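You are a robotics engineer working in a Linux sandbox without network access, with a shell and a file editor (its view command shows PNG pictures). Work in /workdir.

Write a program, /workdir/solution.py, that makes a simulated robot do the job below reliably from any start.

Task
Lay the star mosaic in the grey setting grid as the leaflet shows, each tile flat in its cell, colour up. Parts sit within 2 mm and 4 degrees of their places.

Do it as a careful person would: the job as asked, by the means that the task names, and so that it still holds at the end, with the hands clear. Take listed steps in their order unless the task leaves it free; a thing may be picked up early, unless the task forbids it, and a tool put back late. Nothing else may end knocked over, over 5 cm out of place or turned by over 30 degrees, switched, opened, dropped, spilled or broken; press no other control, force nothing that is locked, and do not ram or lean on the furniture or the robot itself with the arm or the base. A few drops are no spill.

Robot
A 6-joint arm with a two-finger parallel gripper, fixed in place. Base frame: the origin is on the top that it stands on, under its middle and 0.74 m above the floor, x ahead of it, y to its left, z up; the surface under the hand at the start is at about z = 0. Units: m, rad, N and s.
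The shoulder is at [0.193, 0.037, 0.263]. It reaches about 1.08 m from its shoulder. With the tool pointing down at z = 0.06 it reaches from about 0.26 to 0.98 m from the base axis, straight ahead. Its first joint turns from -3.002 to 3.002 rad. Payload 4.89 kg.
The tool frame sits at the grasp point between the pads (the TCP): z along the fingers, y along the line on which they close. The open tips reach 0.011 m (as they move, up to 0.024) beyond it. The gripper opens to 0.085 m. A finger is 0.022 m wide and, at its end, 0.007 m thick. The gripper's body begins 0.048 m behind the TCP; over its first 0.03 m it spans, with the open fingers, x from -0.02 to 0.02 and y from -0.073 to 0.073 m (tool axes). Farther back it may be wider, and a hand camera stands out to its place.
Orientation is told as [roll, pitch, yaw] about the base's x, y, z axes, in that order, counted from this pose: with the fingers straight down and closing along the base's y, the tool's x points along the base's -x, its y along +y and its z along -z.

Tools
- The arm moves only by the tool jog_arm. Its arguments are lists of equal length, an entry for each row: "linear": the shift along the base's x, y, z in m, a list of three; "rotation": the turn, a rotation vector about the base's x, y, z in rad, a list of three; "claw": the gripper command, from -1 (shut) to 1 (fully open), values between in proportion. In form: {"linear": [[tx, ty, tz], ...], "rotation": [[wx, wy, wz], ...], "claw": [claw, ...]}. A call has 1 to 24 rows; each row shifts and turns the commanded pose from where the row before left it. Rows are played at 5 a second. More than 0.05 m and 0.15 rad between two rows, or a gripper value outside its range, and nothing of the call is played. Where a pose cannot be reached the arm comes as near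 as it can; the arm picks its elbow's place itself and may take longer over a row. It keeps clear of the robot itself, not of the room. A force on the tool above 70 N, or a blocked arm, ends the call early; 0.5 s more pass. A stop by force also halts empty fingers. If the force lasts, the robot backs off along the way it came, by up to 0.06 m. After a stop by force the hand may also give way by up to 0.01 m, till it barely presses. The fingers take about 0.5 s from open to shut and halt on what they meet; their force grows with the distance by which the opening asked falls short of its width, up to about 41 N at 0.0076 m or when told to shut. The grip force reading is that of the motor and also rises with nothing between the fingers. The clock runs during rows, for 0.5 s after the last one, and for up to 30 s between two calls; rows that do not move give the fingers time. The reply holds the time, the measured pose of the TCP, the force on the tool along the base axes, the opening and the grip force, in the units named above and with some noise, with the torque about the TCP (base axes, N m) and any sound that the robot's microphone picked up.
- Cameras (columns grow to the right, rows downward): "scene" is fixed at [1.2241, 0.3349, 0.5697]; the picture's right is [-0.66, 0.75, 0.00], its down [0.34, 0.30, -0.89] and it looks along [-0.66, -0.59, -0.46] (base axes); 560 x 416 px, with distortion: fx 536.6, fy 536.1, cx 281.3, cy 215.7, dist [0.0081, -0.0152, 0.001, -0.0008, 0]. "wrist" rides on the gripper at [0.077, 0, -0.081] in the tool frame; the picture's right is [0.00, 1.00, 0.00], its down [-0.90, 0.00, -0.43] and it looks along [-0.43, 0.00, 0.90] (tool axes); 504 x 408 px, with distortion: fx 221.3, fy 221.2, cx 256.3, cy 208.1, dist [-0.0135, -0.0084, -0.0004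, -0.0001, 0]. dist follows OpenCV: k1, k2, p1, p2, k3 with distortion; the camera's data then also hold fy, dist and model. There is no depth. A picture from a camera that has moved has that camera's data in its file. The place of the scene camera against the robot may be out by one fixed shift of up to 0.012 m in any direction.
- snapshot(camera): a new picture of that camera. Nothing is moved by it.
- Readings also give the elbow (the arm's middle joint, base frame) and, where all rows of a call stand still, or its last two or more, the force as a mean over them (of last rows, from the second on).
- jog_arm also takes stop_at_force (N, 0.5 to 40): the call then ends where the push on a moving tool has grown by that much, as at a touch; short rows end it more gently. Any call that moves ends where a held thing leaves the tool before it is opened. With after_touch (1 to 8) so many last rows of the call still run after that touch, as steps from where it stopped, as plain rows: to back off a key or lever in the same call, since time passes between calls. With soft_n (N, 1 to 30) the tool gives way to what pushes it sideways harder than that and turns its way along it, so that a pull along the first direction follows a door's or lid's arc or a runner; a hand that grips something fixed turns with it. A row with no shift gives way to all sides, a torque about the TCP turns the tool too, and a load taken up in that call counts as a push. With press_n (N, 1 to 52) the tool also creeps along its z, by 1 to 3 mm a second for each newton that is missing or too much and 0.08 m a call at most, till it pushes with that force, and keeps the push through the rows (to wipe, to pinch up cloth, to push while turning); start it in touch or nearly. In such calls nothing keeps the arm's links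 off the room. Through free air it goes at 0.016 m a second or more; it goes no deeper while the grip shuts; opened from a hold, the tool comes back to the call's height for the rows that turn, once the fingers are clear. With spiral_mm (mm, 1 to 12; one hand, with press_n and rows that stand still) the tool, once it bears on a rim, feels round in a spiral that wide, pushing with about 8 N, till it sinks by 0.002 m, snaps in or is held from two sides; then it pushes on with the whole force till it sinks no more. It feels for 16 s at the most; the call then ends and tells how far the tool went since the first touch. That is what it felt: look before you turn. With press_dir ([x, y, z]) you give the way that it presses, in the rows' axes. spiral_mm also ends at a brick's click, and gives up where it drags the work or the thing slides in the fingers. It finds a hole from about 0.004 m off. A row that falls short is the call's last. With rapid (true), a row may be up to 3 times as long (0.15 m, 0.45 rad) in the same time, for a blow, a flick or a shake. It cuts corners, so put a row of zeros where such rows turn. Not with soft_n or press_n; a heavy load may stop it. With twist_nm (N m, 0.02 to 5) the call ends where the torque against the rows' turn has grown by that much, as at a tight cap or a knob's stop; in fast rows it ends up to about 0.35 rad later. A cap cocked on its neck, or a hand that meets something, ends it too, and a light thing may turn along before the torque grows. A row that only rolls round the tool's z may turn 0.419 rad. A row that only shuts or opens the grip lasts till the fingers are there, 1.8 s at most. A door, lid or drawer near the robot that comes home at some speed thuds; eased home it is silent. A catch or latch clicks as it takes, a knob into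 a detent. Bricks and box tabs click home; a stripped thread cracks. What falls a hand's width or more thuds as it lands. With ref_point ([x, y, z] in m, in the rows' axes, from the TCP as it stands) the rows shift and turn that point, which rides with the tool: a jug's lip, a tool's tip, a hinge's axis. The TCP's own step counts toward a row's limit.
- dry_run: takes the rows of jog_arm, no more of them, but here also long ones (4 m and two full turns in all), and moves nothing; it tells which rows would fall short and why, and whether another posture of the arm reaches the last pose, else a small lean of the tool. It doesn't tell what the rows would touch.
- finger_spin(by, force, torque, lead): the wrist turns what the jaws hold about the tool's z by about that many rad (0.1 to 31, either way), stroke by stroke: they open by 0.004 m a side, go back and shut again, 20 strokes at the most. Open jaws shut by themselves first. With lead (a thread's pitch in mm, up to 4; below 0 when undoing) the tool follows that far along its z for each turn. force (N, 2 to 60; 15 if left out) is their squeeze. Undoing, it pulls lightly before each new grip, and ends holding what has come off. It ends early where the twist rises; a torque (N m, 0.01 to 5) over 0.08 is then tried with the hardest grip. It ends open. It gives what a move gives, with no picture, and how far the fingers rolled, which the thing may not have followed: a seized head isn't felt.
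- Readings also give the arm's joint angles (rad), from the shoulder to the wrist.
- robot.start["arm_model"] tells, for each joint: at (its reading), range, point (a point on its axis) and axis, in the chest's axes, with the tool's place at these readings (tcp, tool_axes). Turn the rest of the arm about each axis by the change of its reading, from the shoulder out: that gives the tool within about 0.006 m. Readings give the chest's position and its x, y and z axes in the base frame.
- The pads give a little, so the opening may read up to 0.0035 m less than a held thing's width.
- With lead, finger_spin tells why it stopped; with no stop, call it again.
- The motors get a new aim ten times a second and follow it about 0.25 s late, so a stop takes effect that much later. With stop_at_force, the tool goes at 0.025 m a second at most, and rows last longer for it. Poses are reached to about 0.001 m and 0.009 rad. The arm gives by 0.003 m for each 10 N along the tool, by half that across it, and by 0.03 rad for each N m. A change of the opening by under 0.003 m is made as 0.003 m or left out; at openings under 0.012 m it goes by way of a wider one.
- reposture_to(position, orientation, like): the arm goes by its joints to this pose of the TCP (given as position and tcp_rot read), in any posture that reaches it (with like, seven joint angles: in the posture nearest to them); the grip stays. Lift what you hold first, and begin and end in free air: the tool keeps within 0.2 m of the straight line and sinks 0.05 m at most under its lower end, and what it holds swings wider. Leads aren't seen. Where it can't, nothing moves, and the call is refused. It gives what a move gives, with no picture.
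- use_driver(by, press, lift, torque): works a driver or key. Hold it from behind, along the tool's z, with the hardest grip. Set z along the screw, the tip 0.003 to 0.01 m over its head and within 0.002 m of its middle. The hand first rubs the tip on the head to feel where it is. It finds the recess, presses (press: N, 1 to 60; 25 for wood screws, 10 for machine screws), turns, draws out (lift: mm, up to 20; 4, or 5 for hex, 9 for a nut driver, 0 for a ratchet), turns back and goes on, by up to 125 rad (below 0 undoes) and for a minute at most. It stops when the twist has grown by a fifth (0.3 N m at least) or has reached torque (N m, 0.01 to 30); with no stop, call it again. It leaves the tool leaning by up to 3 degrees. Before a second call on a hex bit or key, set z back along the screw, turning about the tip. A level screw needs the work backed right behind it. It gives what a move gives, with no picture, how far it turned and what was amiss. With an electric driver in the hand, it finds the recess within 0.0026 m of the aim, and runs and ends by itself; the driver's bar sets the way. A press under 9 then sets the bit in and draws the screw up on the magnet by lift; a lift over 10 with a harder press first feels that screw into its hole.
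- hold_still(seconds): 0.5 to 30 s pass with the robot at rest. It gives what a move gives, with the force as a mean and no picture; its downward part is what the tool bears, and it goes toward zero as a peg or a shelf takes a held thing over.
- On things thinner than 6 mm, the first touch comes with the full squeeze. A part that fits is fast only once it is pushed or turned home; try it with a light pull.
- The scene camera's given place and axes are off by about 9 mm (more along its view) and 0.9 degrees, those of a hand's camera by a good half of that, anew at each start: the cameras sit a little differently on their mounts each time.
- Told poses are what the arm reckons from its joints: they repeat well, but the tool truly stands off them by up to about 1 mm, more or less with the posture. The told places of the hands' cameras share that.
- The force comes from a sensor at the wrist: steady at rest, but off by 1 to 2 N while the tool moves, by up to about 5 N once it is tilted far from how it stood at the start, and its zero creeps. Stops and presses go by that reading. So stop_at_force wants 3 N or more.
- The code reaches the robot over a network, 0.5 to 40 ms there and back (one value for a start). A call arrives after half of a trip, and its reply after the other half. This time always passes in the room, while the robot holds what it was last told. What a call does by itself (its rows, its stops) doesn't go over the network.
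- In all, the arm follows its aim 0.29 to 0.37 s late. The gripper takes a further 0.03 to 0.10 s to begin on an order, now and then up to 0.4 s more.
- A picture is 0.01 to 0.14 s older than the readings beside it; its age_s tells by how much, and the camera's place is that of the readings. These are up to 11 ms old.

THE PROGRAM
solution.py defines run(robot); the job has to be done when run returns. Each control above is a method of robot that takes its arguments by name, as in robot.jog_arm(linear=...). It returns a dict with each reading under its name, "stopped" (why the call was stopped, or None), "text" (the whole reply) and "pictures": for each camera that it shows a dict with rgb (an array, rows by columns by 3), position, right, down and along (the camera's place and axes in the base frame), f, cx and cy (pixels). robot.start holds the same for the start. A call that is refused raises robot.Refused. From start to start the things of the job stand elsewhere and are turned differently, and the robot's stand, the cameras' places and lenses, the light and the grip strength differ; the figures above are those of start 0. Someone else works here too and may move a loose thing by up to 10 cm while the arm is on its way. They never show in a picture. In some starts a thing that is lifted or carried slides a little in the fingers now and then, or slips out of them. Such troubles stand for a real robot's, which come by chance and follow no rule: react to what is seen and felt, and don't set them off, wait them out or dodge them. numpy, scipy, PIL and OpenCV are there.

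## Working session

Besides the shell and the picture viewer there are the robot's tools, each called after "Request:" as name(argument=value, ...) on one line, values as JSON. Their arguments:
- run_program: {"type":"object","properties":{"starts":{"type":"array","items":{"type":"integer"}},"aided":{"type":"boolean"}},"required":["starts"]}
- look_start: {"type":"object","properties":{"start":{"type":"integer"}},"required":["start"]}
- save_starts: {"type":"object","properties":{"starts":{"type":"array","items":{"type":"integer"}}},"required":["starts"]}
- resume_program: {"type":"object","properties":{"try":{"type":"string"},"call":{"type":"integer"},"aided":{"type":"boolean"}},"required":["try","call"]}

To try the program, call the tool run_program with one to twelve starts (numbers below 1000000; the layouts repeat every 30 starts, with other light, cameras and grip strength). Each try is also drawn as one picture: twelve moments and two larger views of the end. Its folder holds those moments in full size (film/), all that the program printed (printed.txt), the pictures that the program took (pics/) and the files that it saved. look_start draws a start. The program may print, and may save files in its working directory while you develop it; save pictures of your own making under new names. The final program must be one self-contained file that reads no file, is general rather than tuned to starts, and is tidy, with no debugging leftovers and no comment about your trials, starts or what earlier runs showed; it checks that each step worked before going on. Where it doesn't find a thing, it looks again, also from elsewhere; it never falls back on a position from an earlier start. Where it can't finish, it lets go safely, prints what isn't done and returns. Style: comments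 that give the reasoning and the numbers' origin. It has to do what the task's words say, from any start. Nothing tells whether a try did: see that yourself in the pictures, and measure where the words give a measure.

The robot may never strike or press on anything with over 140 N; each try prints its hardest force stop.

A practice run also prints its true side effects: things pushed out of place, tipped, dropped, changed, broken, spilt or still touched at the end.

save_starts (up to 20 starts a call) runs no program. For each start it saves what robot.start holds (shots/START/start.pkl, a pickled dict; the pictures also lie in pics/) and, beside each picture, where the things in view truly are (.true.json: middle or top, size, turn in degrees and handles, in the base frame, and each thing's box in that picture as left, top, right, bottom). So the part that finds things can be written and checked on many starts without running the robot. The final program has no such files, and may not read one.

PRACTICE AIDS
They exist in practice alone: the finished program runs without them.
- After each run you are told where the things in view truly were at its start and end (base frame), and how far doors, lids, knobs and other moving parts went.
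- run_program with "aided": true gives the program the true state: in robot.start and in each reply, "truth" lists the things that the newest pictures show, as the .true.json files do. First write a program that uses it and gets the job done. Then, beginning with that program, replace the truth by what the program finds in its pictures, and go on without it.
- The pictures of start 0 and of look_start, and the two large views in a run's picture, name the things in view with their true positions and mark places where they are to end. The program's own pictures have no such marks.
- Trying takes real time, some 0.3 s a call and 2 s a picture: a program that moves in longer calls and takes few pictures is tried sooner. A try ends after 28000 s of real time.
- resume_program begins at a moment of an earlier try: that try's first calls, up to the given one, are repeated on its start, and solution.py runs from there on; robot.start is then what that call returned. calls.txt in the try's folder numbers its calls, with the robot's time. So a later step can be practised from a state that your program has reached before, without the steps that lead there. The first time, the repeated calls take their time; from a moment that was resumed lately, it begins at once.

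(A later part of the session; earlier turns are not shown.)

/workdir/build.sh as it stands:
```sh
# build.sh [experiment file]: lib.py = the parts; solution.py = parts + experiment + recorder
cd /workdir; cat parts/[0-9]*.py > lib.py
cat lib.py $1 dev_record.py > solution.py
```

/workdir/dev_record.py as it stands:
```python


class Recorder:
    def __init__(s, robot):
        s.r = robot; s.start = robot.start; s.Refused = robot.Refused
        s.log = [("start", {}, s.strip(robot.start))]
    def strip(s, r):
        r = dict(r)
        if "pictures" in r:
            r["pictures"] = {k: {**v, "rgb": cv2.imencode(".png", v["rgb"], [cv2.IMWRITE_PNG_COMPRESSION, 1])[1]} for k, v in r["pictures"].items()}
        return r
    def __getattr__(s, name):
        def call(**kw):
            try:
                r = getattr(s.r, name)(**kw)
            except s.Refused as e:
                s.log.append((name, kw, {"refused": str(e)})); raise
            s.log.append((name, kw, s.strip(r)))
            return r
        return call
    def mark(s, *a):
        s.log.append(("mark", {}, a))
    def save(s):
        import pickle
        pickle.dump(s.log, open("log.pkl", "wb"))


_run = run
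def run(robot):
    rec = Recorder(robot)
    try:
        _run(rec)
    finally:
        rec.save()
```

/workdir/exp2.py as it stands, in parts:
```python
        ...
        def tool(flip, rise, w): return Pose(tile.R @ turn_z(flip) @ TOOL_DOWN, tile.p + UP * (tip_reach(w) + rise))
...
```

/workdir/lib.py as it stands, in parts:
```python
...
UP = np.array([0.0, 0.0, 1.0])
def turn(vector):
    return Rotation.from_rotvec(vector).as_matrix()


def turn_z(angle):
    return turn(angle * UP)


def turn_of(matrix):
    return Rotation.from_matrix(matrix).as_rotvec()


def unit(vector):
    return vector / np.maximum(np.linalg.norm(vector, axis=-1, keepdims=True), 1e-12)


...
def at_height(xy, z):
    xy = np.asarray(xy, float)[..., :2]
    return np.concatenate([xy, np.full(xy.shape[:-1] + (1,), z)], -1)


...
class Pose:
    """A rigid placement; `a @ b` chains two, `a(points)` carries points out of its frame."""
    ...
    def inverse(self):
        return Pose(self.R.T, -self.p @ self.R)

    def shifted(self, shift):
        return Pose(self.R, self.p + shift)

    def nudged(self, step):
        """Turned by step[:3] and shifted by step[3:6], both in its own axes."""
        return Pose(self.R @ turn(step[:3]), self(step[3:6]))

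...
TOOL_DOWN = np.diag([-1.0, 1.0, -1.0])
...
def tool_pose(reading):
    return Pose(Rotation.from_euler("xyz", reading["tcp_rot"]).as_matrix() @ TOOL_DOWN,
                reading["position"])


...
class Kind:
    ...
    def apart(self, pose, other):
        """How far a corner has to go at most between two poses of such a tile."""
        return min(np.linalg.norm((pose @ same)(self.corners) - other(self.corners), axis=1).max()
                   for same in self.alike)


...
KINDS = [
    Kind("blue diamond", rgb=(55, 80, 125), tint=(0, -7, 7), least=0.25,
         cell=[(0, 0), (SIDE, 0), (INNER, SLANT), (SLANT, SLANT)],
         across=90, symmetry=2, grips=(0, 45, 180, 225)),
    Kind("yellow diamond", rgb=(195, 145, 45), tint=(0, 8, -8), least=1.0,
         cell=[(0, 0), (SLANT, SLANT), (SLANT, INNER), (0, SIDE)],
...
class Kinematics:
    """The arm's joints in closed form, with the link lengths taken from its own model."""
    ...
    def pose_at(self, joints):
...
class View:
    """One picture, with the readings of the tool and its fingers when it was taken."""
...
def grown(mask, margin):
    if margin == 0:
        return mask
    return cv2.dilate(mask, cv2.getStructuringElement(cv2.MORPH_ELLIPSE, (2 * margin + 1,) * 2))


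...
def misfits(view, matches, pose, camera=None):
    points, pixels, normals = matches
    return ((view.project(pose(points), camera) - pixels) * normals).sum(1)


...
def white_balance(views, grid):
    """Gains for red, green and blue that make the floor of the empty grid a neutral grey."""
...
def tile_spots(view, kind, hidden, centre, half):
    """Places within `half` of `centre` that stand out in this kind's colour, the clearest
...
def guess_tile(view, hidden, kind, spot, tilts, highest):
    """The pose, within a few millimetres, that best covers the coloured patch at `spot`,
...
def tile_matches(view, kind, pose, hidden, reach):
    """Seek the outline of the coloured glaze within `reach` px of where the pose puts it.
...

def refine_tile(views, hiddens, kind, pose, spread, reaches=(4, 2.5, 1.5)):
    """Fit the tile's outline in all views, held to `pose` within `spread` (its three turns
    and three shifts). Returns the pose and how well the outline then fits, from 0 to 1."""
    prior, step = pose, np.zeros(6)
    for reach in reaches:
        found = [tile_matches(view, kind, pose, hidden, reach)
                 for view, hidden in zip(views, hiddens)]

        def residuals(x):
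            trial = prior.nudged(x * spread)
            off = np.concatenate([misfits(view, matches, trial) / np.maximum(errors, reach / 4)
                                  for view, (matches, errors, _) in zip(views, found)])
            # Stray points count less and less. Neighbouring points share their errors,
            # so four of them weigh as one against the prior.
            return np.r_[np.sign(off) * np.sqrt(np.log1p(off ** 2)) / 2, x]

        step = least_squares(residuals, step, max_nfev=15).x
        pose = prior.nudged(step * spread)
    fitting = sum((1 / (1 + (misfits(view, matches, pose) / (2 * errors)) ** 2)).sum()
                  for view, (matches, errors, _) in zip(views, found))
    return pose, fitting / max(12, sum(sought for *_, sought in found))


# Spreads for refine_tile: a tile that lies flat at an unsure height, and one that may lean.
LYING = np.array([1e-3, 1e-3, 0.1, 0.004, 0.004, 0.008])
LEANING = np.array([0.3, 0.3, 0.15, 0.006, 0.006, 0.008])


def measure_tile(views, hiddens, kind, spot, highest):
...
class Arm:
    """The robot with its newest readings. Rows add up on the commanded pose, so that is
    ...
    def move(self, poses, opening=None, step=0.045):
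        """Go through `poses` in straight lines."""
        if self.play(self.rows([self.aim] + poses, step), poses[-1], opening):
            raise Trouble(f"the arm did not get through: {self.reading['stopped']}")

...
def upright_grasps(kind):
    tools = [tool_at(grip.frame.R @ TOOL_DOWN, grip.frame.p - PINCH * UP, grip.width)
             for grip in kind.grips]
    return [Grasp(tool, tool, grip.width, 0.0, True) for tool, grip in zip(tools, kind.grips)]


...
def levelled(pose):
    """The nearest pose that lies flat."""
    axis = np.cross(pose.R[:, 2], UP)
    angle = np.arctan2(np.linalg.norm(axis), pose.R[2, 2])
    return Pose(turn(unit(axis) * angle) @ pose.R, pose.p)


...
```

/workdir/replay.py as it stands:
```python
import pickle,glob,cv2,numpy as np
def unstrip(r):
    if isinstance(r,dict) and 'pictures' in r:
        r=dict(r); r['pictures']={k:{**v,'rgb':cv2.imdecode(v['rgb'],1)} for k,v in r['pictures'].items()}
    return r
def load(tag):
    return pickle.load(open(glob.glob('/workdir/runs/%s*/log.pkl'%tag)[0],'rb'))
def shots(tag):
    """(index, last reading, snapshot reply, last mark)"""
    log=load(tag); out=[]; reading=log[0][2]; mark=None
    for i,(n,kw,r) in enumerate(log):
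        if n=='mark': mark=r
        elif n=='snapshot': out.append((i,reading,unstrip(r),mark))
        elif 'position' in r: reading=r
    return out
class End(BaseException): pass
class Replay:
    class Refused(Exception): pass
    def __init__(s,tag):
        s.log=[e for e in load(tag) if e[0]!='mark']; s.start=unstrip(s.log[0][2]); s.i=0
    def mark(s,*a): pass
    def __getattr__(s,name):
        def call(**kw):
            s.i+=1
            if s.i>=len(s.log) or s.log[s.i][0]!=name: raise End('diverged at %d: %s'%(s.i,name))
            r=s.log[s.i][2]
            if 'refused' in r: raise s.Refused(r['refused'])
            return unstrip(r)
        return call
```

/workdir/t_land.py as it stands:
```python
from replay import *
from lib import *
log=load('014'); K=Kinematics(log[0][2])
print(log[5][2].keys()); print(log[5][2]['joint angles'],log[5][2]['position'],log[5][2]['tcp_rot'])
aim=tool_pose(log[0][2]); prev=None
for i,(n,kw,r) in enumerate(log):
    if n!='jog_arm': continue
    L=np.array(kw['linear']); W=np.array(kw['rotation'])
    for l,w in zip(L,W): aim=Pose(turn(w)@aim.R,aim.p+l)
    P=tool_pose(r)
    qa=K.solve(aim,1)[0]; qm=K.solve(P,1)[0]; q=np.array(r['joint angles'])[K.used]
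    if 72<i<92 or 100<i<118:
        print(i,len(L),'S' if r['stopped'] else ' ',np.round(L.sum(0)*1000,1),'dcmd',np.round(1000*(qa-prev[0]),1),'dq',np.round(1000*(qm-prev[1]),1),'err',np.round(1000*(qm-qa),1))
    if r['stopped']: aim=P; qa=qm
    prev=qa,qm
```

```bash
cd /workdir && sed -i 's/log\[5\]\[2\]/log[6][2]/g' t_land.py && python t_land.py | cut -c1-260 | sed 's/  */ /g'
```

```text
dict_keys(['stopped', 'text', 't', 'position', 'tcp_rot', 'wrist_force', 'wrist_torque', 'gripper_width', 'grip_force', 'joint angles', 'elbow', "joints allow a turn about the tool's z of", 'chest position', 'chest axes', 'pictures'])
[-0.909, 0.309, 0.0, 1.998, 2.311, 1.573, -2.524] [0.4848, -0.3284, 0.1626] [-0.002, 0.004, 1.614]
73 15 [-355.1 74.9 -29.7] dcmd [-287.2 -622.7 1285.3 655. 1.5 -690.6] dq [-286.5 -620.5 1283.8 655.2 5. -692.5] err [-0.3 1.4 0.6 0.8 0.8 0.7]
75 2 [ 0.6 -0.1 -2.3] dcmd [ 0.8 6.2 -0.6 5.6 -0. 5.2] dq [-0.4 6.5 -2. 4.3 -1. -0.4] err [-1.5 1.6 -0.8 -0.5 -0.2 -4.8]
76 2 [-0.1 0.7 0. ] dcmd [ 0.7 -0.7 1.4 0.6 -0. 3.3] dq [ 2.9 -0.7 1.8 1. -0.1 11.9] err [ 0.8 1.6 -0.3 -0. -0.2 3.8]
77 2 [-0.6 -1. 0. ] dcmd [-2.2 0.2 -0.4 -0.2 0.1 -8.6] dq [ -2.9 1. -1.3 -0.3 0.1 -11.9] err [ 0.1 2.4 -1.2 -0.2 -0.2 0.5]
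78 2 [0. 0.6 0. ] dcmd [ 0.7 -0.5 1. 0.4 -0. 3.3] dq [ 0.5 -1.1 2.1 0.9 -0. 0.5] err [-0.1 1.7 -0.1 0.3 -0.2 -2.3]
79 2 [ 0.3 -0.2 0. ] dcmd [ 0.2 0.6 -1.1 -0.5 -0. 2.8] dq [0. 0. 0. 0. 0. 0.] err [-0.3 1.1 1. 0.8 -0.1 -5.1]
80 8 [ 0. 0. -11.] dcmd [ 0. 25.9 4.2 30.2 0. 0. ] dq [ 0.3 26. 2.2 28.2 -0. 0.3] err [-0. 1.2 -1.1 -1.1 -0.2 -4.8]
81 2 [-0.2 0.2 0. ] dcmd [-0.1 -0.4 0.7 0.3 -0. 2.5] dq [-0. 0.5 0.1 0.5 -0.1 9. ] err [ 0.1 2.1 -1.7 -0.9 -0.2 1.7]
82 2 [-0.2 0.2 0. ] dcmd [-0.1 -0.4 0.7 0.4 0. -6.5] dq [-0.4 -1. 3.4 3.4 -0.1 -9.4] err [-0.3 1.4 1. 2.1 -0.3 -1.3]
83 2 [ 0.5 -0.4 0. ] dcmd [ 0.3 1. -1.9 -0.9 -0. 2.9] dq [ 0.1 1.1 -2.6 -1.5 -0. 0.1] err [-0.4 1.5 0.3 1.5 -0.3 -4. ]
84 2 [-0.1 0.3 0. ] dcmd [ 0.2 -0.4 0.7 0.3 -0. 2.8] dq [-0.3 -0.9 -0.8 -2.7 0.1 8.7] err [-0.9 1. -1.2 -1.5 -0.2 1.9]
85 7 [ 0. 0. -8.5] dcmd [ 0. 20.4 2.7 23.1 0. 0. ] dq [ 0.7 20.9 2.8 23.7 -0. 0.7] err [-0.2 1.5 -1.1 -0.9 -0.2 2.6]
86 2 [0. 0. 0.] dcmd [0. 0. 0. 0. 0. 0.] dq [0. 0.2 0. 0.3 0. 0. ] err [-0.2 1.7 -1.1 -0.6 -0.2 2.6]
87 2 [ 0. 0. 17.8] dcmd [ 0. -42.5 -6.2 -48.7 0. 0. ] dq [ -0.2 -44.1 -4.5 -46.6 -0.3 -0.2] err [-0.3 0.1 0.7 1.5 -0.5 2.5]
88 9 S [ -0.1 0.3 -17.6] dcmd [ 0.1 41.5 7. 48.5 -0. 0.1] dq [ 0. 32.5 4.5 37. -0. 0. ] err [-0.4 -8.9 -1.8 -9.9 -0.5 2.4]
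89 3 [ 0. 0. 55.] dcmd [ 0. -124.8 -27.9 -152.7 0. 0. ] dq [ 0.4 -125. -29.2 -156.2 0.3 0.4] err [ 0.4 -0.2 -1.3 -3.5 0.3 0.4]
102 15 [-312.9 123.7 -29.9] dcmd [-242.5 -585.5 1217.4 624.5 2.2 854. ] dq [-244.7 -583.2 1213.5 621.4 -2.6 850.3] err [-1.1 0.4 1.7 4.2 -3. 1.7]
104 2 [-0.5 -0.5 -2.9] dcmd [-1.3 6.3 1.2 7.5 0. -4.1] dq [-1.8 7.1 -0.3 4.8 0.5 -1.8] err [-1.7 1.1 0.2 1.4 -2.5 4. ]
105 2 [0.2 0.3 0. ] dcmd [ 0.7 -0. 0.1 0. 0. -4.2] dq [ 0.1 0.3 0.3 0.6 0.1 -8.9] err [-2.3 1.5 0.4 2. -2.5 -0.7]
106 2 [0.2 0.2 0. ] dcmd [ 0.6 0.1 -0.1 -0.1 -0. 4.7] dq [ 1.4 -0.8 -0.2 -1.1 -0. 1.4] err [-1.5 0.6 0.3 1. -2.5 -4.1]
107 2 [-0.3 -0.3 0. ] dcmd [-0.8 0. -0.1 -0. -0. 3.4] dq [-0. 0.4 0.1 0.5 -0.1 9. ] err [-0.8 1. 0.4 1.6 -2.5 1.5]
108 2 [-0.3 -0.3 0. ] dcmd [-0.7 0. -0.1 -0. 0. -5.6] dq [-2.1 0.3 0.4 0.7 0. -2.1] err [-2.1 1.2 0.9 2.3 -2.5 5.1]
109 8 [ 0. 0. -10.7] dcmd [ 0. 23.9 3.9 27.9 0. 0. ] dq [ 0.1 22.8 3.9 26.8 -0. 0.1] err [-2. 0.1 0.9 1.2 -2.5 5.2]
110 2 [0.5 0.3 0. ] dcmd [ 1.2 0.3 -0.6 -0.3 0. -3.7] dq [ 2.4 1.3 -0.2 1.1 0. -6.6] err [-0.9 1.1 1.3 2.6 -2.5 2.2]
111 2 [-0.4 -0.5 0. ] dcmd [-1.1 0.1 -0.2 -0.1 -0. 3. ] dq [-2.2 -0.1 0.6 0.5 0. -2.2] err [-2. 1. 2.1 3.2 -2.5 -3. ]
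112 2 [0.5 0.2 0. ] dcmd [ 1.1 0.4 -0.8 -0.4 -0. 5.2] dq [ 1.9 -0.6 -3.1 -3.7 -0.1 9.9] err [-1.2 -0.1 -0.1 -0.1 -2.5 1.6]
113 2 [-0.7 0.3 0. ] dcmd [-0.8 -1. 2. 1. 0. -4.6] dq [-1.3 0.4 3. 3.4 0.1 -9.3] err [-1.8 1.4 0.9 2.4 -2.5 -3. ]
114 6 [ 0. 0. -8.] dcmd [ 0. 18.2 2.4 20.6 0. 0. ] dq [-0.2 16.6 2.4 19. 0. -0.2] err [-2. -0.2 0.9 0.8 -2.5 -3.2]
115 2 [0. 0. 0.] dcmd [0. 0. 0. 0. 0. 0.] dq [0. 0. 0. 0. 0. 0.] err [-2. -0.2 0.9 0.8 -2.5 -3.2]
116 2 [ 0. 0. 17.] dcmd [ 0. -38.5 -5.7 -44.2 0. 0. ] dq [ -0. -38.8 -4.9 -41.8 -0.5 -1. ] err [-2. -0.5 1.7 3.2 -3. -4.2]
117 8 S [ 0.7 0.2 -17.1] dcmd [ 1.4 39.2 4.7 44. -0. 1.4] dq [ 1.3 30.4 3.1 31.6 0.5 2.3] err [-2.1 -9.4 0. -9.2 -2.5 -3.3]
```

```bash
cd /workdir && python - <<'E'
from replay import *
from lib import *
log=load('014'); K=Kinematics(log[0][2])
d=[];e=[]
for i,r,s,m in shots('014'):
    V=View(s['pictures']['wrist'],r,np.zeros(6))
    F=K.pose_at(np.array(r['joint angles'])[K.used])
    d.append(np.r_[turn_of(F.R@V.tool.R.T),F.p-V.tool.p]); e.append(turn_of(tool_pose(r).R@V.tool.R.T))
print(np.round(1000*np.mean(d,0),2),np.round(1000*np.std(d,0),2),np.round(1000*np.std(e,0),2))
E
cat > exp4.py <<'E'
def run(robot):
    arm = Arm(robot); K = arm.kinematics
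    def pose(): return Pose(K.pose_at(arm.joints).R, arm.pose.p)
    rng = np.random.default_rng(0); out = []
    base = Pose(turn_z(0.3) @ TOOL_DOWN, [0.45, -0.1, 0.2])
    arm.move([Pose(arm.aim.R, at_height(arm.aim.p, 0.4)), Pose(base.R, at_height(base.p, 0.4)), base])
    bearing = turn_z(arm.bearing(base.p))
    def err(t):
        P = pose(); return np.r_[(P.p - t.p) @ bearing, turn_of(P.R @ t.R.T)[2]] * 1000
    for scheme in range(6):
        for n in range(22):
            t = Pose(turn_z(rng.uniform(-.03, .03)) @ base.R, base.p + rng.uniform(-.008, .008, 3))
            size = (0.0015, 0.003, 0.006, 0.003, 0.003, 0.003)[scheme]
            off = Pose(turn_z(-size * 4) @ t.R, t.p + bearing @ [size, size, 0])
            if scheme < 3:
                arm.move([off]); arm.move([t])
            elif scheme == 3:
                arm.move([off, off, t])
            elif scheme == 4:
                arm.move([off]); arm.move([t], step=0.0005)
            else:
                arm.move([Pose(turn_z(-size * 4) @ t.R, t.p + bearing @ [0, size, 0.006])]); arm.move([t])
            e = err(t)
            arm.move([t.shifted(-0.008 * UP)], step=0.002)
            out.append(np.r_[scheme, e, err(t.shifted(-0.008 * UP))])
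    np.save("out.npy", out)
E
sh build.sh exp4.py
```

```text
[ 0.27 -1.18 -1.4  -0.09 -0.03 -0.15] [0.83 0.8  0.93 0.33 0.42 0.41] [0.7  0.63 0.66]
```

Request:
run_program(starts=[0,17])

```text
start 0: the program crashed; ended at 454 s after 296 calls; force stops 0; side effects: none; picture: runs/015_start0/film.png
truly, at the start (base frame, m): mosaic setting grid middle [0.484, -0.338, 0.014], turned -179.0 degrees; diamond tile middle [0.686, -0.26, 0.017], turned 58.0 degrees; diamond tile middle [0.758, -0.48, 0.017], turned 177.0 degrees; diamond tile middle [0.822, -0.375, 0.017], turned -179.0 degrees; diamond tile middle [0.903, -0.395, 0.017], turned -90.0 degrees; diamond tile middle [0.694, -0.48, 0.017], turned -178.0 degrees; diamond tile middle [0.758, -0.375, 0.017], turned 177.0 degrees; diamond tile middle [0.839, -0.463, 0.017], turned 86.0 degrees; diamond tile middle [0.94, -0.332, 0.014], turned 91.0 degrees; triangle tile middle [0.788, -0.206, 0.008], turned 92.0 degrees; triangle tile middle [0.763, -0.274, 0.017], turned 177.0 degrees; triangle tile middle [0.694, -0.337, 0.017], turned 80.0 degrees; triangle tile middle [0.878, -0.208, 0.011], turned -3.0 degrees; square tile middle [0.103, -0.283, 0.017], turned 50.0 degrees; square tile middle [0.177, -0.275, 0.017], turned 177.0 degrees; square tile middle [0.243, -0.275, 0.017], turned -179.0 degrees
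truly, at the end (base frame, m): mosaic setting grid middle [0.484, -0.338, 0.014], turned -179.0 degrees; diamond tile middle [0.686, -0.26, 0.017], turned 58.0 degrees; diamond tile middle [0.758, -0.48, 0.017], turned 177.0 degrees; diamond tile middle [0.822, -0.375, 0.017], turned -179.0 degrees; diamond tile middle [0.903, -0.395, 0.017], turned -90.0 degrees; diamond tile middle [0.694, -0.48, 0.017], turned -178.0 degrees; diamond tile middle [0.758, -0.375, 0.017], turned 177.0 degrees; diamond tile middle [0.839, -0.463, 0.017], turned 86.0 degrees; diamond tile middle [0.94, -0.332, 0.014], turned 91.0 degrees; triangle tile middle [0.788, -0.206, 0.008], turned 92.0 degrees; triangle tile middle [0.763, -0.274, 0.017], turned 177.0 degrees; triangle tile middle [0.694, -0.337, 0.017], turned 80.0 degrees; triangle tile middle [0.878, -0.208, 0.011], turned -3.0 degrees; square tile middle [0.103, -0.283, 0.017], turned 50.0 degrees; square tile middle [0.177, -0.275, 0.017], turned 177.0 degrees; square tile middle [0.243, -0.275, 0.017], turned -179.0 degrees
Traceback (most recent call last):
  File "solution.py", line 1716, in run
    _run(rec)
    ~~~~^^^^^
  File "solution.py", line 1678, in run
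    arm.move([off]); arm.move([t], step=0.0005)
                     ~~~~~~~~^^^^^^^^^^^^^^^^^^
  File "solution.py", line 884, in move
    raise Trouble(f"the arm did not get through: {self.reading['stopped']}")
<run_path>.Trouble: the arm did not get through: None

start 17: the program crashed; ended at 445 s after 296 calls; force stops 0; side effects: none; picture: runs/015_start17/film.png
truly, at the start (base frame, m): mosaic setting grid middle [0.352, 0.051, 0.014], turned -135.0 degrees; diamond tile middle [0.269, 0.261, 0.017], turned -43.0 degrees; diamond tile middle [0.298, 0.381, 0.017], turned -48.0 degrees; diamond tile middle [0.179, 0.352, 0.017], turned -44.0 degrees; diamond tile middle [0.208, 0.471, 0.017], turned -46.0 degrees; diamond tile middle [0.344, 0.335, 0.017], turned -43.0 degrees; diamond tile middle [0.224, 0.306, 0.017], turned -48.0 degrees; diamond tile middle [0.073, 0.284, 0.017], turned 79.0 degrees; diamond tile middle [0.102, 0.447, 0.014], turned -110.0 degrees; triangle tile middle [0.106, 0.196, 0.008], turned -135.0 degrees; triangle tile middle [0.15, 0.238, 0.017], turned -48.0 degrees; triangle tile middle [0.158, 0.134, 0.014], turned -115.0 degrees; triangle tile middle [0.052, 0.391, 0.012], turned -146.0 degrees; square tile middle [0.458, -0.172, 0.008], turned -142.0 degrees; square tile middle [0.565, -0.175, 0.017], turned -48.0 degrees; square tile middle [0.517, -0.128, 0.017], turned -44.0 degrees
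truly, at the end (base frame, m): mosaic setting grid middle [0.352, 0.051, 0.014], turned -135.0 degrees; diamond tile middle [0.269, 0.261, 0.017], turned -43.0 degrees; diamond tile middle [0.298, 0.381, 0.017], turned -48.0 degrees; diamond tile middle [0.179, 0.352, 0.017], turned -44.0 degrees; diamond tile middle [0.208, 0.471, 0.017], turned -46.0 degrees; diamond tile middle [0.344, 0.335, 0.017], turned -43.0 degrees; diamond tile middle [0.224, 0.306, 0.017], turned -48.0 degrees; diamond tile middle [0.073, 0.284, 0.017], turned 79.0 degrees; diamond tile middle [0.102, 0.447, 0.014], turned -110.0 degrees; triangle tile middle [0.106, 0.196, 0.008], turned -135.0 degrees; triangle tile middle [0.15, 0.238, 0.017], turned -48.0 degrees; triangle tile middle [0.158, 0.134, 0.014], turned -115.0 degrees; triangle tile middle [0.052, 0.391, 0.012], turned -146.0 degrees; square tile middle [0.458, -0.172, 0.008], turned -142.0 degrees; square tile middle [0.565, -0.175, 0.017], turned -48.0 degrees; square tile middle [0.517, -0.128, 0.017], turned -44.0 degrees
Traceback (most recent call last):
  File "solution.py", line 1716, in run
    _run(rec)
    ~~~~^^^^^
  File "solution.py", line 1678, in run
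    arm.move([off]); arm.move([t], step=0.0005)
                     ~~~~~~~~^^^^^^^^^^^^^^^^^^
  File "solution.py", line 884, in move
    raise Trouble(f"the arm did not get through: {self.reading['stopped']}")
<run_path>.Trouble: the arm did not get through: None
```

```bash
cd /workdir && cat > t_land.py <<'E'
import sys
from replay import *
from lib import *
log=load(sys.argv[1]); K=Kinematics(log[0][2])
aim=tool_pose(log[0][2]); prev=None
rows=[]
for i,(n,kw,r) in enumerate(log):
    if n!='jog_arm': continue
    L=np.array(kw['linear']); W=np.array(kw['rotation'])
    for l,w in zip(L,W): aim=Pose(turn(w)@aim.R,aim.p+l)
    P=tool_pose(r); B=turn_z(np.arctan2(aim.p[1],aim.p[0]-.06))
    if i in range(int(sys.argv[2]),int(sys.argv[3])) or i>len(log)-9:
        print(i,len(L),'S' if r['stopped'] else ' ',np.round(L.sum(0)@B*1000,1),np.round(1000*W.sum(0)[2],1),'err',np.round(1000*(P.p-aim.p)@B,1),np.round(1000*turn_of(P.R@aim.R.T)@B,1))
print(log[-1][2]['text'])
E
python t_land.py 015_start0 1 26 | sed 's/  */ /g'
```

```text
1 20 [ 10. 413.5 -52.9] 300.0 err [-0.3 -0.2 0.4] [1.2 1.9 2. ]
2 2 [-0.1 -6.5 -7.7] 2.2 err [-0.7 0.2 0.1] [ 1.7 1.1 -0.2]
3 2 [-1.5 -1.5 0. ] 6.0 err [-0.6 -0.2 0.3] [1.7 1.1 2.8]
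4 6 [ 0. 0. -8.] 0.0 err [-0.5 -0.4 0.2] [1.1 1.9 2.8]
5 2 [ 9.4 12.7 19.4] 4.6 err [-1.3 -0.4 0.5] [ 1.2 1.9 -1.8]
6 2 [-1.5 -1.5 0. ] 6.0 err [-0.5 -0.2 0.5] [1.7 1.1 0.2]
7 6 [ 0. 0. -8.] 0.0 err [-0. -0.4 -0.2] [0.6 2.8 0.2]
8 2 [ 1.1 4.8 -3.6] -22.2 err [-0.2 -0.6 0.8] [ 0.7 2.7 -1.6]
9 2 [-1.5 -1.5 0. ] 6.0 err [-0.5 -0.2 0.7] [0.7 2.7 1.4]
10 6 [ 0. 0. -8.] 0.0 err [ 0.3 -0.7 0.3] [0.7 2.7 1.4]
11 2 [-12.2 -3.3 10.8] 12.8 err [-0.3 -0.1 0.1] [ 0.8 0.5 -2.4]
12 2 [-1.5 -1.5 0. ] 6.0 err [-0.2 -0.6 0.1] [ 1.7 1.1 -0.4]
13 6 [ 0. 0. -8.] 0.0 err [ 0.2 -0.5 1. ] [ 0.6 2.8 -0.4]
14 2 [11.1 -3.1 12. ] -5.7 err [-0.5 -0.8 0.3] [1.7 1.1 0.2]
15 2 [-1.5 -1.5 0. ] 6.0 err [-0. -1. 0.2] [1.7 1.1 2.2]
16 6 [ 0. 0. -8.] 0.0 err [-0.3 -1.2 0.5] [1.7 1.1 2.2]
17 2 [-6.4 5.6 11.6] -56.1 err [-0.4 -0.7 0.2] [-0.1 2.2 1.3]
18 2 [-1.5 -1.5 0. ] 6.0 err [-0.1 -0.9 0.2] [-0.1 2.2 -4.7]
19 6 [ 0. 0. -8.] 0.0 err [-0.1 -0.8 0.4] [-0.1 2.2 -2.7]
20 2 [ 4.4 7.5 13.3] 29.2 err [ 0.1 -0.6 0.3] [1.7 1. 1.1]
21 2 [-1.5 -1.5 0. ] 6.0 err [-0.5 -0.3 0.4] [ 0.7 2.7 -4.9]
22 6 [ 0. 0. -8.] 0.0 err [-0.1 -0.6 0.5] [ 0.7 2.7 -4.9]
23 2 [ 6.8 -2.3 -1.5] -1.8 err [ 0.4 -0.8 -0.1] [ 0.7 2.7 -3.1]
24 2 [-1.5 -1.5 0. ] 6.0 err [-0.4 -0.3 -0.2] [ 0.7 2.8 -0.1]
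25 6 [ 0. 0. -8.] 0.0 err [ 0.1 -0.4 -0. ] [ 0.7 2.8 -0.1]
289 2 [2.8 3.3 9.9] 36.4 err [-2.2 3.3 1. ] [-3.6 0.1 11.2]
290 10 [-3.1 -2.9 0. ] 12.0 err [-2.1 3.9 0.7] [-4.4 -0.5 8.2]
291 6 [ 0. 0. -8.] 0.0 err [-2.5 3.6 0.7] [-4.4 -0.5 8.2]
292 2 [ 9.2 -1.4 0.3] -24.1 err [-1.9 3.4 0.9] [-3.1 -0.7 14.3]
293 10 [-3. -3. 0.] 12.0 err [-2. 3.2 0.8] [-3.6 0.1 11.3]
294 6 [ 0. 0. -8.] 0.0 err [-2.7 3.7 0.6] [-3.6 0.1 11.3]
295 2 [-7.8 2.8 5. ] -27.0 err [-2.6 3.9 0.8] [-3.6 0.2 12.3]
296 10 [-3. -3. 0.] 12.0 err [-2.3 4.4 0.6] [-3.6 0.1 9.3]
t: 454.3
position: [0.4445, -0.0907, 0.1953]
tcp_rot: [-0.003, 0.002, 0.311]
wrist_force: [0.2, 0.2, -0.4]
wrist_torque: [-0.03, 0.02, 0.01]
gripper_width: 0.085
grip_force: 0.0
joint angles: [-0.576, -0.073, 0.0, 2.334, 2.262, 1.574, -0.887]
elbow: [0.038, 0.023, 0.6871]
joints allow a turn about the tool's z of: [3.84, -2.094]
chest position: [-0.0, 0.0002, 0.2631]
chest axes: [[1.0, 0.0, 0.0], [0.0, 1.0, 0.0], [0.0, 0.0, 1.0]]
```

```bash
cd /workdir && python t_land.py 015_start0 1 300 | sed 's/  */ /g' | awk 'NR%9==0' | head -34; python t_land.py 015_start17 1 300 | sed 's/  */ /g' | awk 'NR%18==0' | head -17
```

```text
9 2 [-1.5 -1.5 0. ] 6.0 err [-0.5 -0.2 0.7] [0.7 2.7 1.4]
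18 2 [-1.5 -1.5 0. ] 6.0 err [-0.1 -0.9 0.2] [-0.1 2.2 -4.7]
27 2 [-1.5 -1.5 0. ] 6.0 err [-0.1 -0.6 0.4] [ 1.2 1.9 -4.1]
36 2 [-1.5 -1.5 0. ] 6.0 err [-0.2 -0.7 0.6] [ 1.7 1. -5.5]
45 2 [-1.5 -1.5 0. ] 6.0 err [-0.2 -0.6 0.1] [0.6 2.8 1. ]
54 2 [-1.5 -1.5 0. ] 6.0 err [ 0.3 -0.7 0.1] [ 0.7 2.7 -3.9]
63 2 [-1.5 -1.5 0. ] 6.0 err [ 0.9 -1. 0.6] [ 1.2 1.9 -1.5]
72 2 [-3.1 -2.9 0. ] 12.0 err [ 0.8 -0.6 0.5] [ 0.4 1.4 -3.9]
81 2 [-3. -3. 0.] 12.0 err [ 0.8 -1.1 0.6] [ 0.7 2.7 -1. ]
90 2 [-3. -3. 0.] 12.0 err [-0. -1.3 0.3] [0.6 2.8 2.3]
99 2 [-3. -3. 0.] 12.0 err [ 0.5 -1.3 0.4] [-1. 1.7 -1.5]
108 2 [-3. -3. 0.] 12.0 err [-0.4 -1.6 0.2] [0. 0. 0.8]
117 2 [-3. -3. 0.] 12.0 err [-0.3 -1.2 0.5] [-1. 1.7 -4.7]
126 2 [-3. -3. 0.] 12.0 err [-0.6 -1.5 1. ] [ 0.6 2.8 -3.5]
135 2 [-6.1 -5.9 0. ] 24.0 err [-0.8 -1.5 0.3] [0.7 2.7 0.9]
144 2 [-5.9 -6.1 0. ] 24.0 err [-0.5 -1.7 0.4] [ 1.7 1.1 -3.7]
153 2 [-6. -6. 0.] 24.0 err [-0.8 -1.8 0.7] [ 1. -1.7 -1.2]
162 2 [-5.9 -6.1 0. ] 24.0 err [-0.3 -1.7 0.5] [ 0. 0. -3.8]
171 2 [-6. -6. 0.] 24.0 err [-0.7 -1.2 0.9] [1.7 1.1 4.9]
180 2 [-6. -6. 0.] 24.0 err [-0.3 -1.1 0.5] [ 1.7 1. -2.8]
189 2 [-6. -6. 0.] 24.0 err [-1.1 -1.3 0.5] [1.7 1. 3.1]
198 2 [-6.1 -5.9 0. ] 24.0 err [-1.1 -1.1 0.6] [ 2.8 -0.6 5.1]
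207 6 [ 0. 0. -8.] 0.0 err [-1.2 -1.5 0.6] [-3.4 -2.1 0.4]
216 4 [ 6.9 6. 11.8] -21.2 err [-0.6 -1.9 0.6] [-4.5 -0.2 3.6]
225 6 [ 0. 0. -8.] 0.0 err [-1.5 -2. 0.7] [ 1. -5.3 2.8]
234 4 [ -1.4 -13.3 18.9] 9.0 err [-1.5 -2.4 0.7] [-1.1 -1.9 1.3]
243 6 [ 0. 0. -8.] 0.0 err [-1.9 -2.7 0.7] [-5.3 -0.8 1.4]
252 6 [ 0. 0. -8.] 0.0 err [-1.6 -0.8 0.7] [-5.3 -1. 1.7]
261 6 [ 0. 0. -8.] 0.0 err [-1.8 -0.6 0.8] [-3.6 0.2 8.1]
270 6 [ 0. 0. -8.] 0.0 err [-2.3 0.7 0.7] [-5.3 -1. 6.9]
279 6 [ 0. 0. -8.] 0.0 err [-2. 2.1 1. ] [-3.6 0. 4.1]
288 6 [ 0. 0. -8.] 0.0 err [-2.3 3. 0.8] [-4.5 -0.2 12.6]
t: 454.3
joints allow a turn about the tool's z of: [3.84, -2.094]
18 2 [-1.5 -1.5 0. ] 6.0 err [ 0.1 -0.4 0.1] [-1. 1.7 -6.7]
36 2 [-1.5 -1.5 0. ] 6.0 err [ 0.3 -0.5 -0.4] [ 0.7 2.8 -0.5]
54 2 [-1.5 -1.5 0. ] 6.0 err [ 0.3 -0.8 -0.4] [ 0. -0. 0.1]
72 2 [-3.1 -2.9 0. ] 12.0 err [ 1. -0.8 -0.5] [-1. 1.8 0.1]
90 2 [-3. -3. 0.] 12.0 err [ 0.6 -0.5 0.1] [-1.1 1.7 -5.7]
108 2 [-3. -3. 0.] 12.0 err [ 0.1 -1.4 -0.6] [ 0. -0. -4.2]
126 2 [-3. -3. 0.] 12.0 err [ 0.3 -1.5 0.3] [-1.7 -1.1 -5.5]
144 2 [-5.9 -6.1 0. ] 24.0 err [-0.4 -1.1 -0.1] [ 0. -0. -4.7]
162 2 [-5.9 -6.1 0. ] 24.0 err [-0.2 -1.7 0.2] [ 1. -1.7 0.2]
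180 2 [-6. -6. 0.] 24.0 err [-0.5 -0.9 -0.1] [ 1. -1.7 -0.8]
198 2 [-6.1 -5.9 0. ] 24.0 err [-0.5 -1.3 -0.1] [ 1.1 -1.7 -1. ]
216 4 [ 6.9 6. 11.8] -21.2 err [-0.6 -1.7 0.2] [-5.3 -0.7 -0.4]
234 4 [ -1.4 -13.3 18.9] 9.0 err [-1.2 -2.1 0.5] [-3. 2.8 1.3]
252 6 [ 0. 0. -8.] 0.0 err [-1.7 -1.1 0. ] [-3.4 -2.2 5.7]
270 6 [ 0. 0. -8.] 0.0 err [-2.5 1.1 0.5] [-1.7 -1.1 8.9]
288 6 [ 0. 0. -8.] 0.0 err [-2.3 3.5 0.3] [-0.8 -2.7 5.6]
joints allow a turn about the tool's z of: [3.84, -2.094]
```

```bash
cd /workdir && cat > t_land2.py <<'E'
import sys
from replay import *
from lib import *
for tag in ('015_start0','015_start17'):
  log=load(tag)
  for dl,dw in ((4,3),(4,4),(5,3),(9,9)):
    aim=tool_pose(log[0][2]); E=[]
    for i,(n,kw,r) in enumerate(log):
        if n!='jog_arm': continue
        L=np.round(kw['linear'],dl); W=np.round(kw['rotation'],dw)
        for l,w in zip(L,W): aim=Pose(turn(w)@aim.R,aim.p+l)
        P=tool_pose(r); B=turn_z(np.arctan2(aim.p[1],aim.p[0]-.06))
        E.append(np.r_[1000*(P.p-aim.p)@B,1000*turn_of(P.R@aim.R.T)@B])
    E=np.array(E); print(dl,dw,np.round(E.mean(0),2),np.round(E.std(0),2))
    if (dl,dw)==(4,3): F=E[1:]
  for s,sl in enumerate([slice(0,66),slice(66,132),slice(132,198)]):
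    G=F[sl].reshape(-1,3,6); print(s,'after dither',np.round(G[:,1].mean(0),2),np.round(G[:,1].std(0),2),'down',np.round(G[:,2].mean(0)[[0,1,2,5]],2),np.round(G[:,2].std(0)[[0,1,2,5]],2))
E
python t_land2.py | sed 's/  */ /g'
```

```text
4 3 [-0.02 -0.05 0.05 -0.8 0.75 5.25] [ 0.29 0.26 0.25 2.42 1.64 16.24]
4 4 [-0.02 -0.05 0.05 -0.79 0.74 1.8 ] [0.29 0.26 0.25 2.42 1.65 5.26]
5 3 [-0.58 -0.8 0.49 -0.79 0.75 5.25] [ 0.81 1.28 0.29 2.42 1.64 16.24]
9 9 [-0.67 -0.84 0.48 -0.79 0.74 0.95] [0.85 1.24 0.28 2.42 1.65 4.23]
0 after dither [ 0.03 -0.13 0.06 1.01 2.01 -1.46] [0.29 0.28 0.25 0.59 0.76 3.01] down [ 0.1 -0.15 0.13 -1.18] [0.3 0.27 0.27 2.85]
1 after dither [ 0.08 -0.1 0.09 0.05 2.1 -2.73] [0.36 0.2 0.28 0.86 0.69 1.94] down [ 0.11 -0.08 0.01 -2.73] [0.29 0.26 0.25 1.94]
2 after dither [-0. -0.08 0.05 1.08 0.14 -1.77] [0.24 0.2 0.25 0.88 1.15 2.91] down [-0.02 -0.08 -0.01 -1.86] [0.2 0.23 0.18 2.78]
4 3 [ 0.01 0.1 -0.16 -3.1 -1.76 8.5 ] [ 0.26 0.26 0.26 1.58 1.64 16.02]
4 4 [ 0.01 0.1 -0.16 -0.05 -0.51 -0.46] [0.26 0.26 0.26 1.58 1.64 5.04]
5 3 [-0.24 -0.78 0.08 -3.1 -1.75 8.5 ] [ 0.85 1.26 0.3 1.58 1.64 16.02]
9 9 [-0.39 -0.74 0.07 -0.52 -0.22 -0.8 ] [0.94 1.23 0.3 1.58 1.64 4.01]
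0 after dither [-0.03 0.12 -0.14 -2.38 -0.28 2. ] [0.21 0.23 0.28 0.55 1.26 2.89] down [ 0.03 0.04 -0.05 1.91] [0.26 0.21 0.24 2.83]
1 after dither [ 0.12 0.16 -0.25 -3.19 -1.03 0.09] [0.22 0.28 0.26 0.61 1.05 2.02] down [ 0.15 0.09 -0.08 0.18] [0.25 0.18 0.25 2.15]
2 after dither [-0.03 0.23 -0.22 -1.51 -2.76 1.68] [0.29 0.22 0.21 0.78 0.72 2.18] down [ 0.05 0.09 -0.04 1.59] [0.28 0.28 0.27 2.12]
```

```bash
cd /workdir && cat > t_land2.py <<'E'
import sys
from replay import *
from lib import *
def ang(W,d):
    n=np.linalg.norm(W,axis=1,keepdims=True); return unit(W)*np.radians(np.round(np.degrees(n),d))
def eul(W,d):
    return Rotation.from_euler('xyz',np.round(Rotation.from_rotvec(W).as_euler('xyz',degrees=True),d),degrees=True).as_rotvec()
for tag in ('015_start0','015_start17'):
  log=load(tag)
  for name,f in dict(none=lambda W:W,r4=lambda W:np.round(W,4),deg2=lambda W:np.radians(np.round(np.degrees(W),2)),deg1=lambda W:np.radians(np.round(np.degrees(W),1)),e2=lambda W:eul(W,2)).items():
    aim=tool_pose(log[0][2]); E=[]
    for i,(n,kw,r) in enumerate(log):
        if n!='jog_arm': continue
        L=np.round(kw['linear'],4); W=f(np.array(kw['rotation']))
        for l,w in zip(L,W): aim=Pose(turn(w)@aim.R,aim.p+l)
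        P=tool_pose(r); B=turn_z(np.arctan2(aim.p[1],aim.p[0]-.06))
        E.append(1000*turn_of(P.R@aim.R.T)@B)
    E=np.array(E); print(name,np.round(E.std(0),2),np.round([E[k:k+30,2].mean() for k in range(0,290,30)],1))
E
python t_land2.py | sed 's/  */ /g'
```

```text
none [2.42 1.65 4.23] [-0.5 -1.1 -2.6 -0.8 -1. -0.2 1.1 1.7 3.8 10.3]
r4 [2.42 1.65 5.26] [-0.4 -0.8 -2.4 -0.5 -0.6 0.2 1.6 2.3 5.5 14.8]
deg2 [2.42 1.65 2.47] [-0.3 -0.2 -1.3 0.1 -0.6 -0.5 -0.1 -0.2 -1.2 -0.4]
deg1 [ 2.41 1.67 19.28] [ 6.5 11.4 12.9 13. 8.9 5.4 -1.2 -6.1 -23.3 -51.5]
e2 [2.42 1.65 2.47] [-0.3 -0.2 -1.3 0.1 -0.6 -0.5 -0.1 -0.2 -1.2 -0.4]
none [1.58 1.64 4.01] [-2. -2.3 -3.8 -4.1 -2.5 -1.4 -1.1 0.1 2.5 7.6]
r4 [1.58 1.64 5.04] [-2.5 -2.5 -4. -4.3 -2.7 -1.5 -1.1 0.2 3.7 11.6]
deg2 [1.58 1.64 2.37] [-1.2 -0.6 -1.7 -2.3 -1.3 -0.9 -1.5 -1. -1.7 -2.3]
deg1 [ 1.57 1.67 19.43] [ -3.5 1.7 3.2 1.3 -1.1 -4.2 -11.9 -16.2 -33. -62.6]
e2 [1.58 1.64 2.37] [-1.2 -0.6 -1.7 -2.3 -1.3 -0.9 -1.5 -1. -1.7 -2.3]
```

```bash
cd /workdir
python - <<'E'
import re
p='/workdir/parts/45_tiles.py'; s=open(p).read()
old=s[s.index('def refine_tile'):s.index('# Spreads for refine_tile')]
new='''def refine_tile(views, hiddens, kind, pose, spread, reaches=(4, 2.5, 1.5)):
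    """Fit the tile's outline in all views, held to `pose` within `spread` (its three turns
    and three shifts). Returns the pose and how well the outline then fits, from 0 to 1."""
    prior, step = pose, np.zeros(7)

    def strays(x):
        # Blur swells a bright outline by 0 to 0.3 px, which is fitted along with the pose.
        trial = prior.nudged(x[:6] * spread)
        return np.concatenate([misfits(view, matches, trial) + 0.15 * (1 + x[6])
                               for view, (matches, _, _) in zip(views, found)])

    def residuals(x):
        # Stray points count less and less. Neighbouring points share their errors,
        # so four of them weigh as one against the prior.
        off = strays(x) / np.maximum(errors, reach / 4)
        return np.r_[np.sign(off) * np.sqrt(np.log1p(off ** 2)) / 2, x]

    for reach in reaches:
        found = [tile_matches(view, kind, pose, hidden, reach)
                 for view, hidden in zip(views, hiddens)]
        errors = np.concatenate([own for _, own, _ in found])
        step = least_squares(residuals, step, max_nfev=15).x
        pose = prior.nudged(step[:6] * spread)
    fitting = (1 / (1 + (strays(step) / (2 * errors)) ** 2)).sum()
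    return pose, fitting / max(12, sum(sought for *_, sought in found))


'''
open(p,'w').write(s.replace(old,new))
E
cat >> dev_record.py <<'E'


def dbg(*a):
    with open("dbg.txt", "a") as f:
        print(*a, file=f)
E
sh build.sh; cat > t_fit.py <<'E'
from replay import *
from lib import *
S=shots('014'); mount=np.array([ 0.0085,0.0113,0.002,0.0042,0.0041,-0.0078]); grid=Pose(turn([0.0051,0.0058,0.0256]),[0.484,-0.3385,0.0243])
gains=white_balance([View(sn['pictures']['wrist'],rd,mount) for i,rd,sn,mk in S[1:8]],grid)
def V(k): return View(S[k][2]['pictures']['wrist'],S[k][1],mount,gains)
def one(ks,kind):
    vs=[V(k) for k in ks]; hs=[grown(v.hand,2) for v in vs]
    c=at_height(vs[0].tool.p,0)
    spot=min(tile_spots(vs[-1],kind,hs[-1],c,.1),key=lambda s:np.linalg.norm(s[0]-c))
    P,sc=guess_tile(vs[-1],hs[-1],kind,spot,(0.,),.009)
    P,f=refine_tile(vs[-1:],hs[-1:],kind,P,LEANING)
    P,f=refine_tile(vs,hs,kind,P,LEANING)
    F=levelled(P)
    F,g=refine_tile(vs,hs,kind,F,LYING)
    return '%s f%.2f t%.1f z%.1f flat%.2f z%.1f'%(ks,f,np.degrees(P.tilt),1000*P.p[2],g,1000*F.p[2])
for k,L in enumerate([[[11],[14],[17],[20],[21],[21,22]],[[25],[25,26],[29],[30],[33],[36],[36,37],[38]],[[41],[44],[44,45],[46],[47],[48],[49],[50],[50,51],[52],[53],[54],[56]],[[59],[60],[61],[62],[63],[64],[66],[73],[73,74],[75],[78],[81]],[[86],[86,87]]]):
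    print(KINDS[k].name,' | '.join(one(ks,KINDS[k]) for ks in L))
print()
for k,kk in [(12,0),(15,0),(18,0),(23,0),(27,1),(31,1),(34,1),(39,1),(42,2),(65,3),(67,3),(69,3),(71,3),(76,3),(79,3),(82,3),(84,3),(88,4)]:
    v=V(k); kind=KINDS[kk]; h=grown(v.hand,2)
    tight = np.array([0.005, 0.005, 0.008, 0.0015, 0.0015, 0.0002])
    firm,ff=max((refine_tile([v],[h],kind,v.tool@g.held,tight,(5,2.5,1.5)) for g in upright_grasps(kind)),key=lambda a:a[1])
    loose,lf=refine_tile([v],[h],kind,firm,LEANING/3,(5,2.5,1.5)); e=firm.inverse()@loose
    print(k,kk,'%.2f %.2f'%(ff,lf),np.round(1000*e.p,1),np.round(np.degrees(turn_of(e.R)),1),'%.1f'%(1000*kind.apart(firm,loose)))
E
python t_fit.py
```

```text
blue diamond [11] f0.95 t4.3 z26.9 flat0.91 z25.0 | [14] f0.95 t1.9 z25.2 flat0.95 z24.5 | [17] f0.93 t4.4 z26.0 flat0.92 z25.0 | [20] f0.93 t1.0 z25.5 flat0.93 z25.3 | [21] f0.92 t5.2 z18.3 flat0.89 z16.8 | [21, 22] f0.83 t4.4 z17.9 flat0.83 z17.5
yellow diamond [25] f0.92 t5.3 z23.4 flat0.90 z25.6 | [25, 26] f0.83 t2.5 z25.0 flat0.83 z25.1 | [29] f0.90 t0.8 z26.3 flat0.89 z26.1 | [30] f0.92 t2.6 z25.4 flat0.91 z25.6 | [33] f0.89 t3.9 z24.5 flat0.90 z25.4 | [36] f0.88 t13.7 z20.9 flat0.56 z21.6 | [36, 37] f0.77 t13.7 z23.4 flat0.66 z20.7 | [38] f0.90 t5.0 z17.2 flat0.90 z15.6
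white triangle [41] f0.97 t0.5 z17.8 flat0.97 z17.5 | [44] f0.98 t15.6 z18.1 flat0.84 z12.8 | [44, 45] f0.95 t18.3 z19.1 flat0.63 z18.4 | [46] f0.94 t2.4 z28.6 flat0.94 z29.4 | [47] f0.97 t2.0 z22.0 flat0.96 z21.0 | [48] f0.97 t0.3 z28.5 flat0.97 z28.4 | [49] f0.96 t1.1 z28.8 flat0.96 z28.7 | [50] f0.86 t5.7 z28.2 flat0.95 z29.7 | [50, 51] f0.80 t0.6 z17.0 flat0.88 z17.0 | [52] f0.96 t0.7 z28.9 flat0.96 z28.6 | [53] f0.99 t3.0 z25.0 flat0.98 z25.7 | [54] f0.97 t4.3 z26.1 flat0.96 z26.7 | [56] f0.90 t0.5 z23.2 flat0.97 z22.9
red square [59] f0.92 t1.0 z25.1 flat0.91 z25.4 | [60] f0.93 t0.6 z26.1 flat0.93 z26.1 | [61] f0.95 t1.6 z25.8 flat0.94 z25.4 | [62] f0.96 t0.7 z25.2 flat0.96 z25.2 | [63] f0.88 t0.4 z25.6 flat0.88 z25.4 | [64] f0.91 t2.0 z18.2 flat0.87 z17.3 | [66] f0.92 t1.9 z16.5 flat0.89 z15.9 | [73] f0.89 t7.3 z21.7 flat0.75 z24.0 | [73, 74] f0.85 t8.7 z21.4 flat0.70 z22.7 | [75] f0.91 t0.4 z17.5 flat0.91 z17.7 | [78] f0.94 t0.9 z25.9 flat0.94 z25.5 | [81] f0.93 t0.4 z25.9 flat0.92 z26.1
green bar [86] f0.83 t1.1 z23.6 flat0.83 z24.9 | [86, 87] f0.87 t1.6 z25.2 flat0.86 z25.3

12 0 0.83 0.87 [ 0.2 -0.1 -0.2] [ 0.8  0.5 -0. ] 0.5
15 0 0.74 0.76 [-0.3  0.1 -0.1] [0.1 0.7 0.5] 0.7
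18 0 0.85 0.86 [0.1 0.1 0.2] [ 0.5  0.6 -0. ] 0.4
23 0 0.91 0.91 [-0.  -0.   0.1] [ 0.5 -0.7 -0.2] 0.6
27 1 0.91 0.91 [-0.1  0.2 -0.3] [-1.1 -0.5 -0.3] 0.6
31 1 0.91 0.92 [-0.1  0.  -0.1] [-0.4 -0.3 -0.1] 0.2
34 1 0.94 0.95 [ 0.1  0.  -0.1] [0.4 0.  0.1] 0.3
39 1 0.84 0.88 [-0.2  0.1  0.1] [ 0.5 -0.9  0.4] 1.0
42 2 0.91 0.90 [ 0.3  0.1 -0.1] [0.4 0.2 0.5] 0.4
65 3 0.87 0.95 [ 0.1 -0.7  1. ] [-0.  -0.3 -0.1] 1.3
67 3 0.90 0.95 [0.  0.3 0.5] [-0.2  0.7 -0.2] 0.9
69 3 0.95 0.97 [-0.2  0.   0.3] [-0.7 -0.1 -0.2] 0.7
71 3 0.92 0.96 [-0.   0.5  0.7] [ 0.   0.2 -0.1] 1.0
76 3 0.87 0.93 [-0.1  0.  -0.2] [0.9 0.3 0.5] 0.6
79 3 0.91 0.96 [ 0.1 -0.6  0.9] [-0.3  0.2  0.1] 1.3
82 3 0.84 0.96 [-0.2 -0.8  1.1] [ 0.1 -0.5 -0.4] 1.7
84 3 0.95 0.96 [-0.2  0.1  0.4] [-0.6  0.3 -0.1] 0.7
88 4 0.79 0.82 [0.1 0.  1.1] [-0.6  0.6 -0.1] 2.1
```

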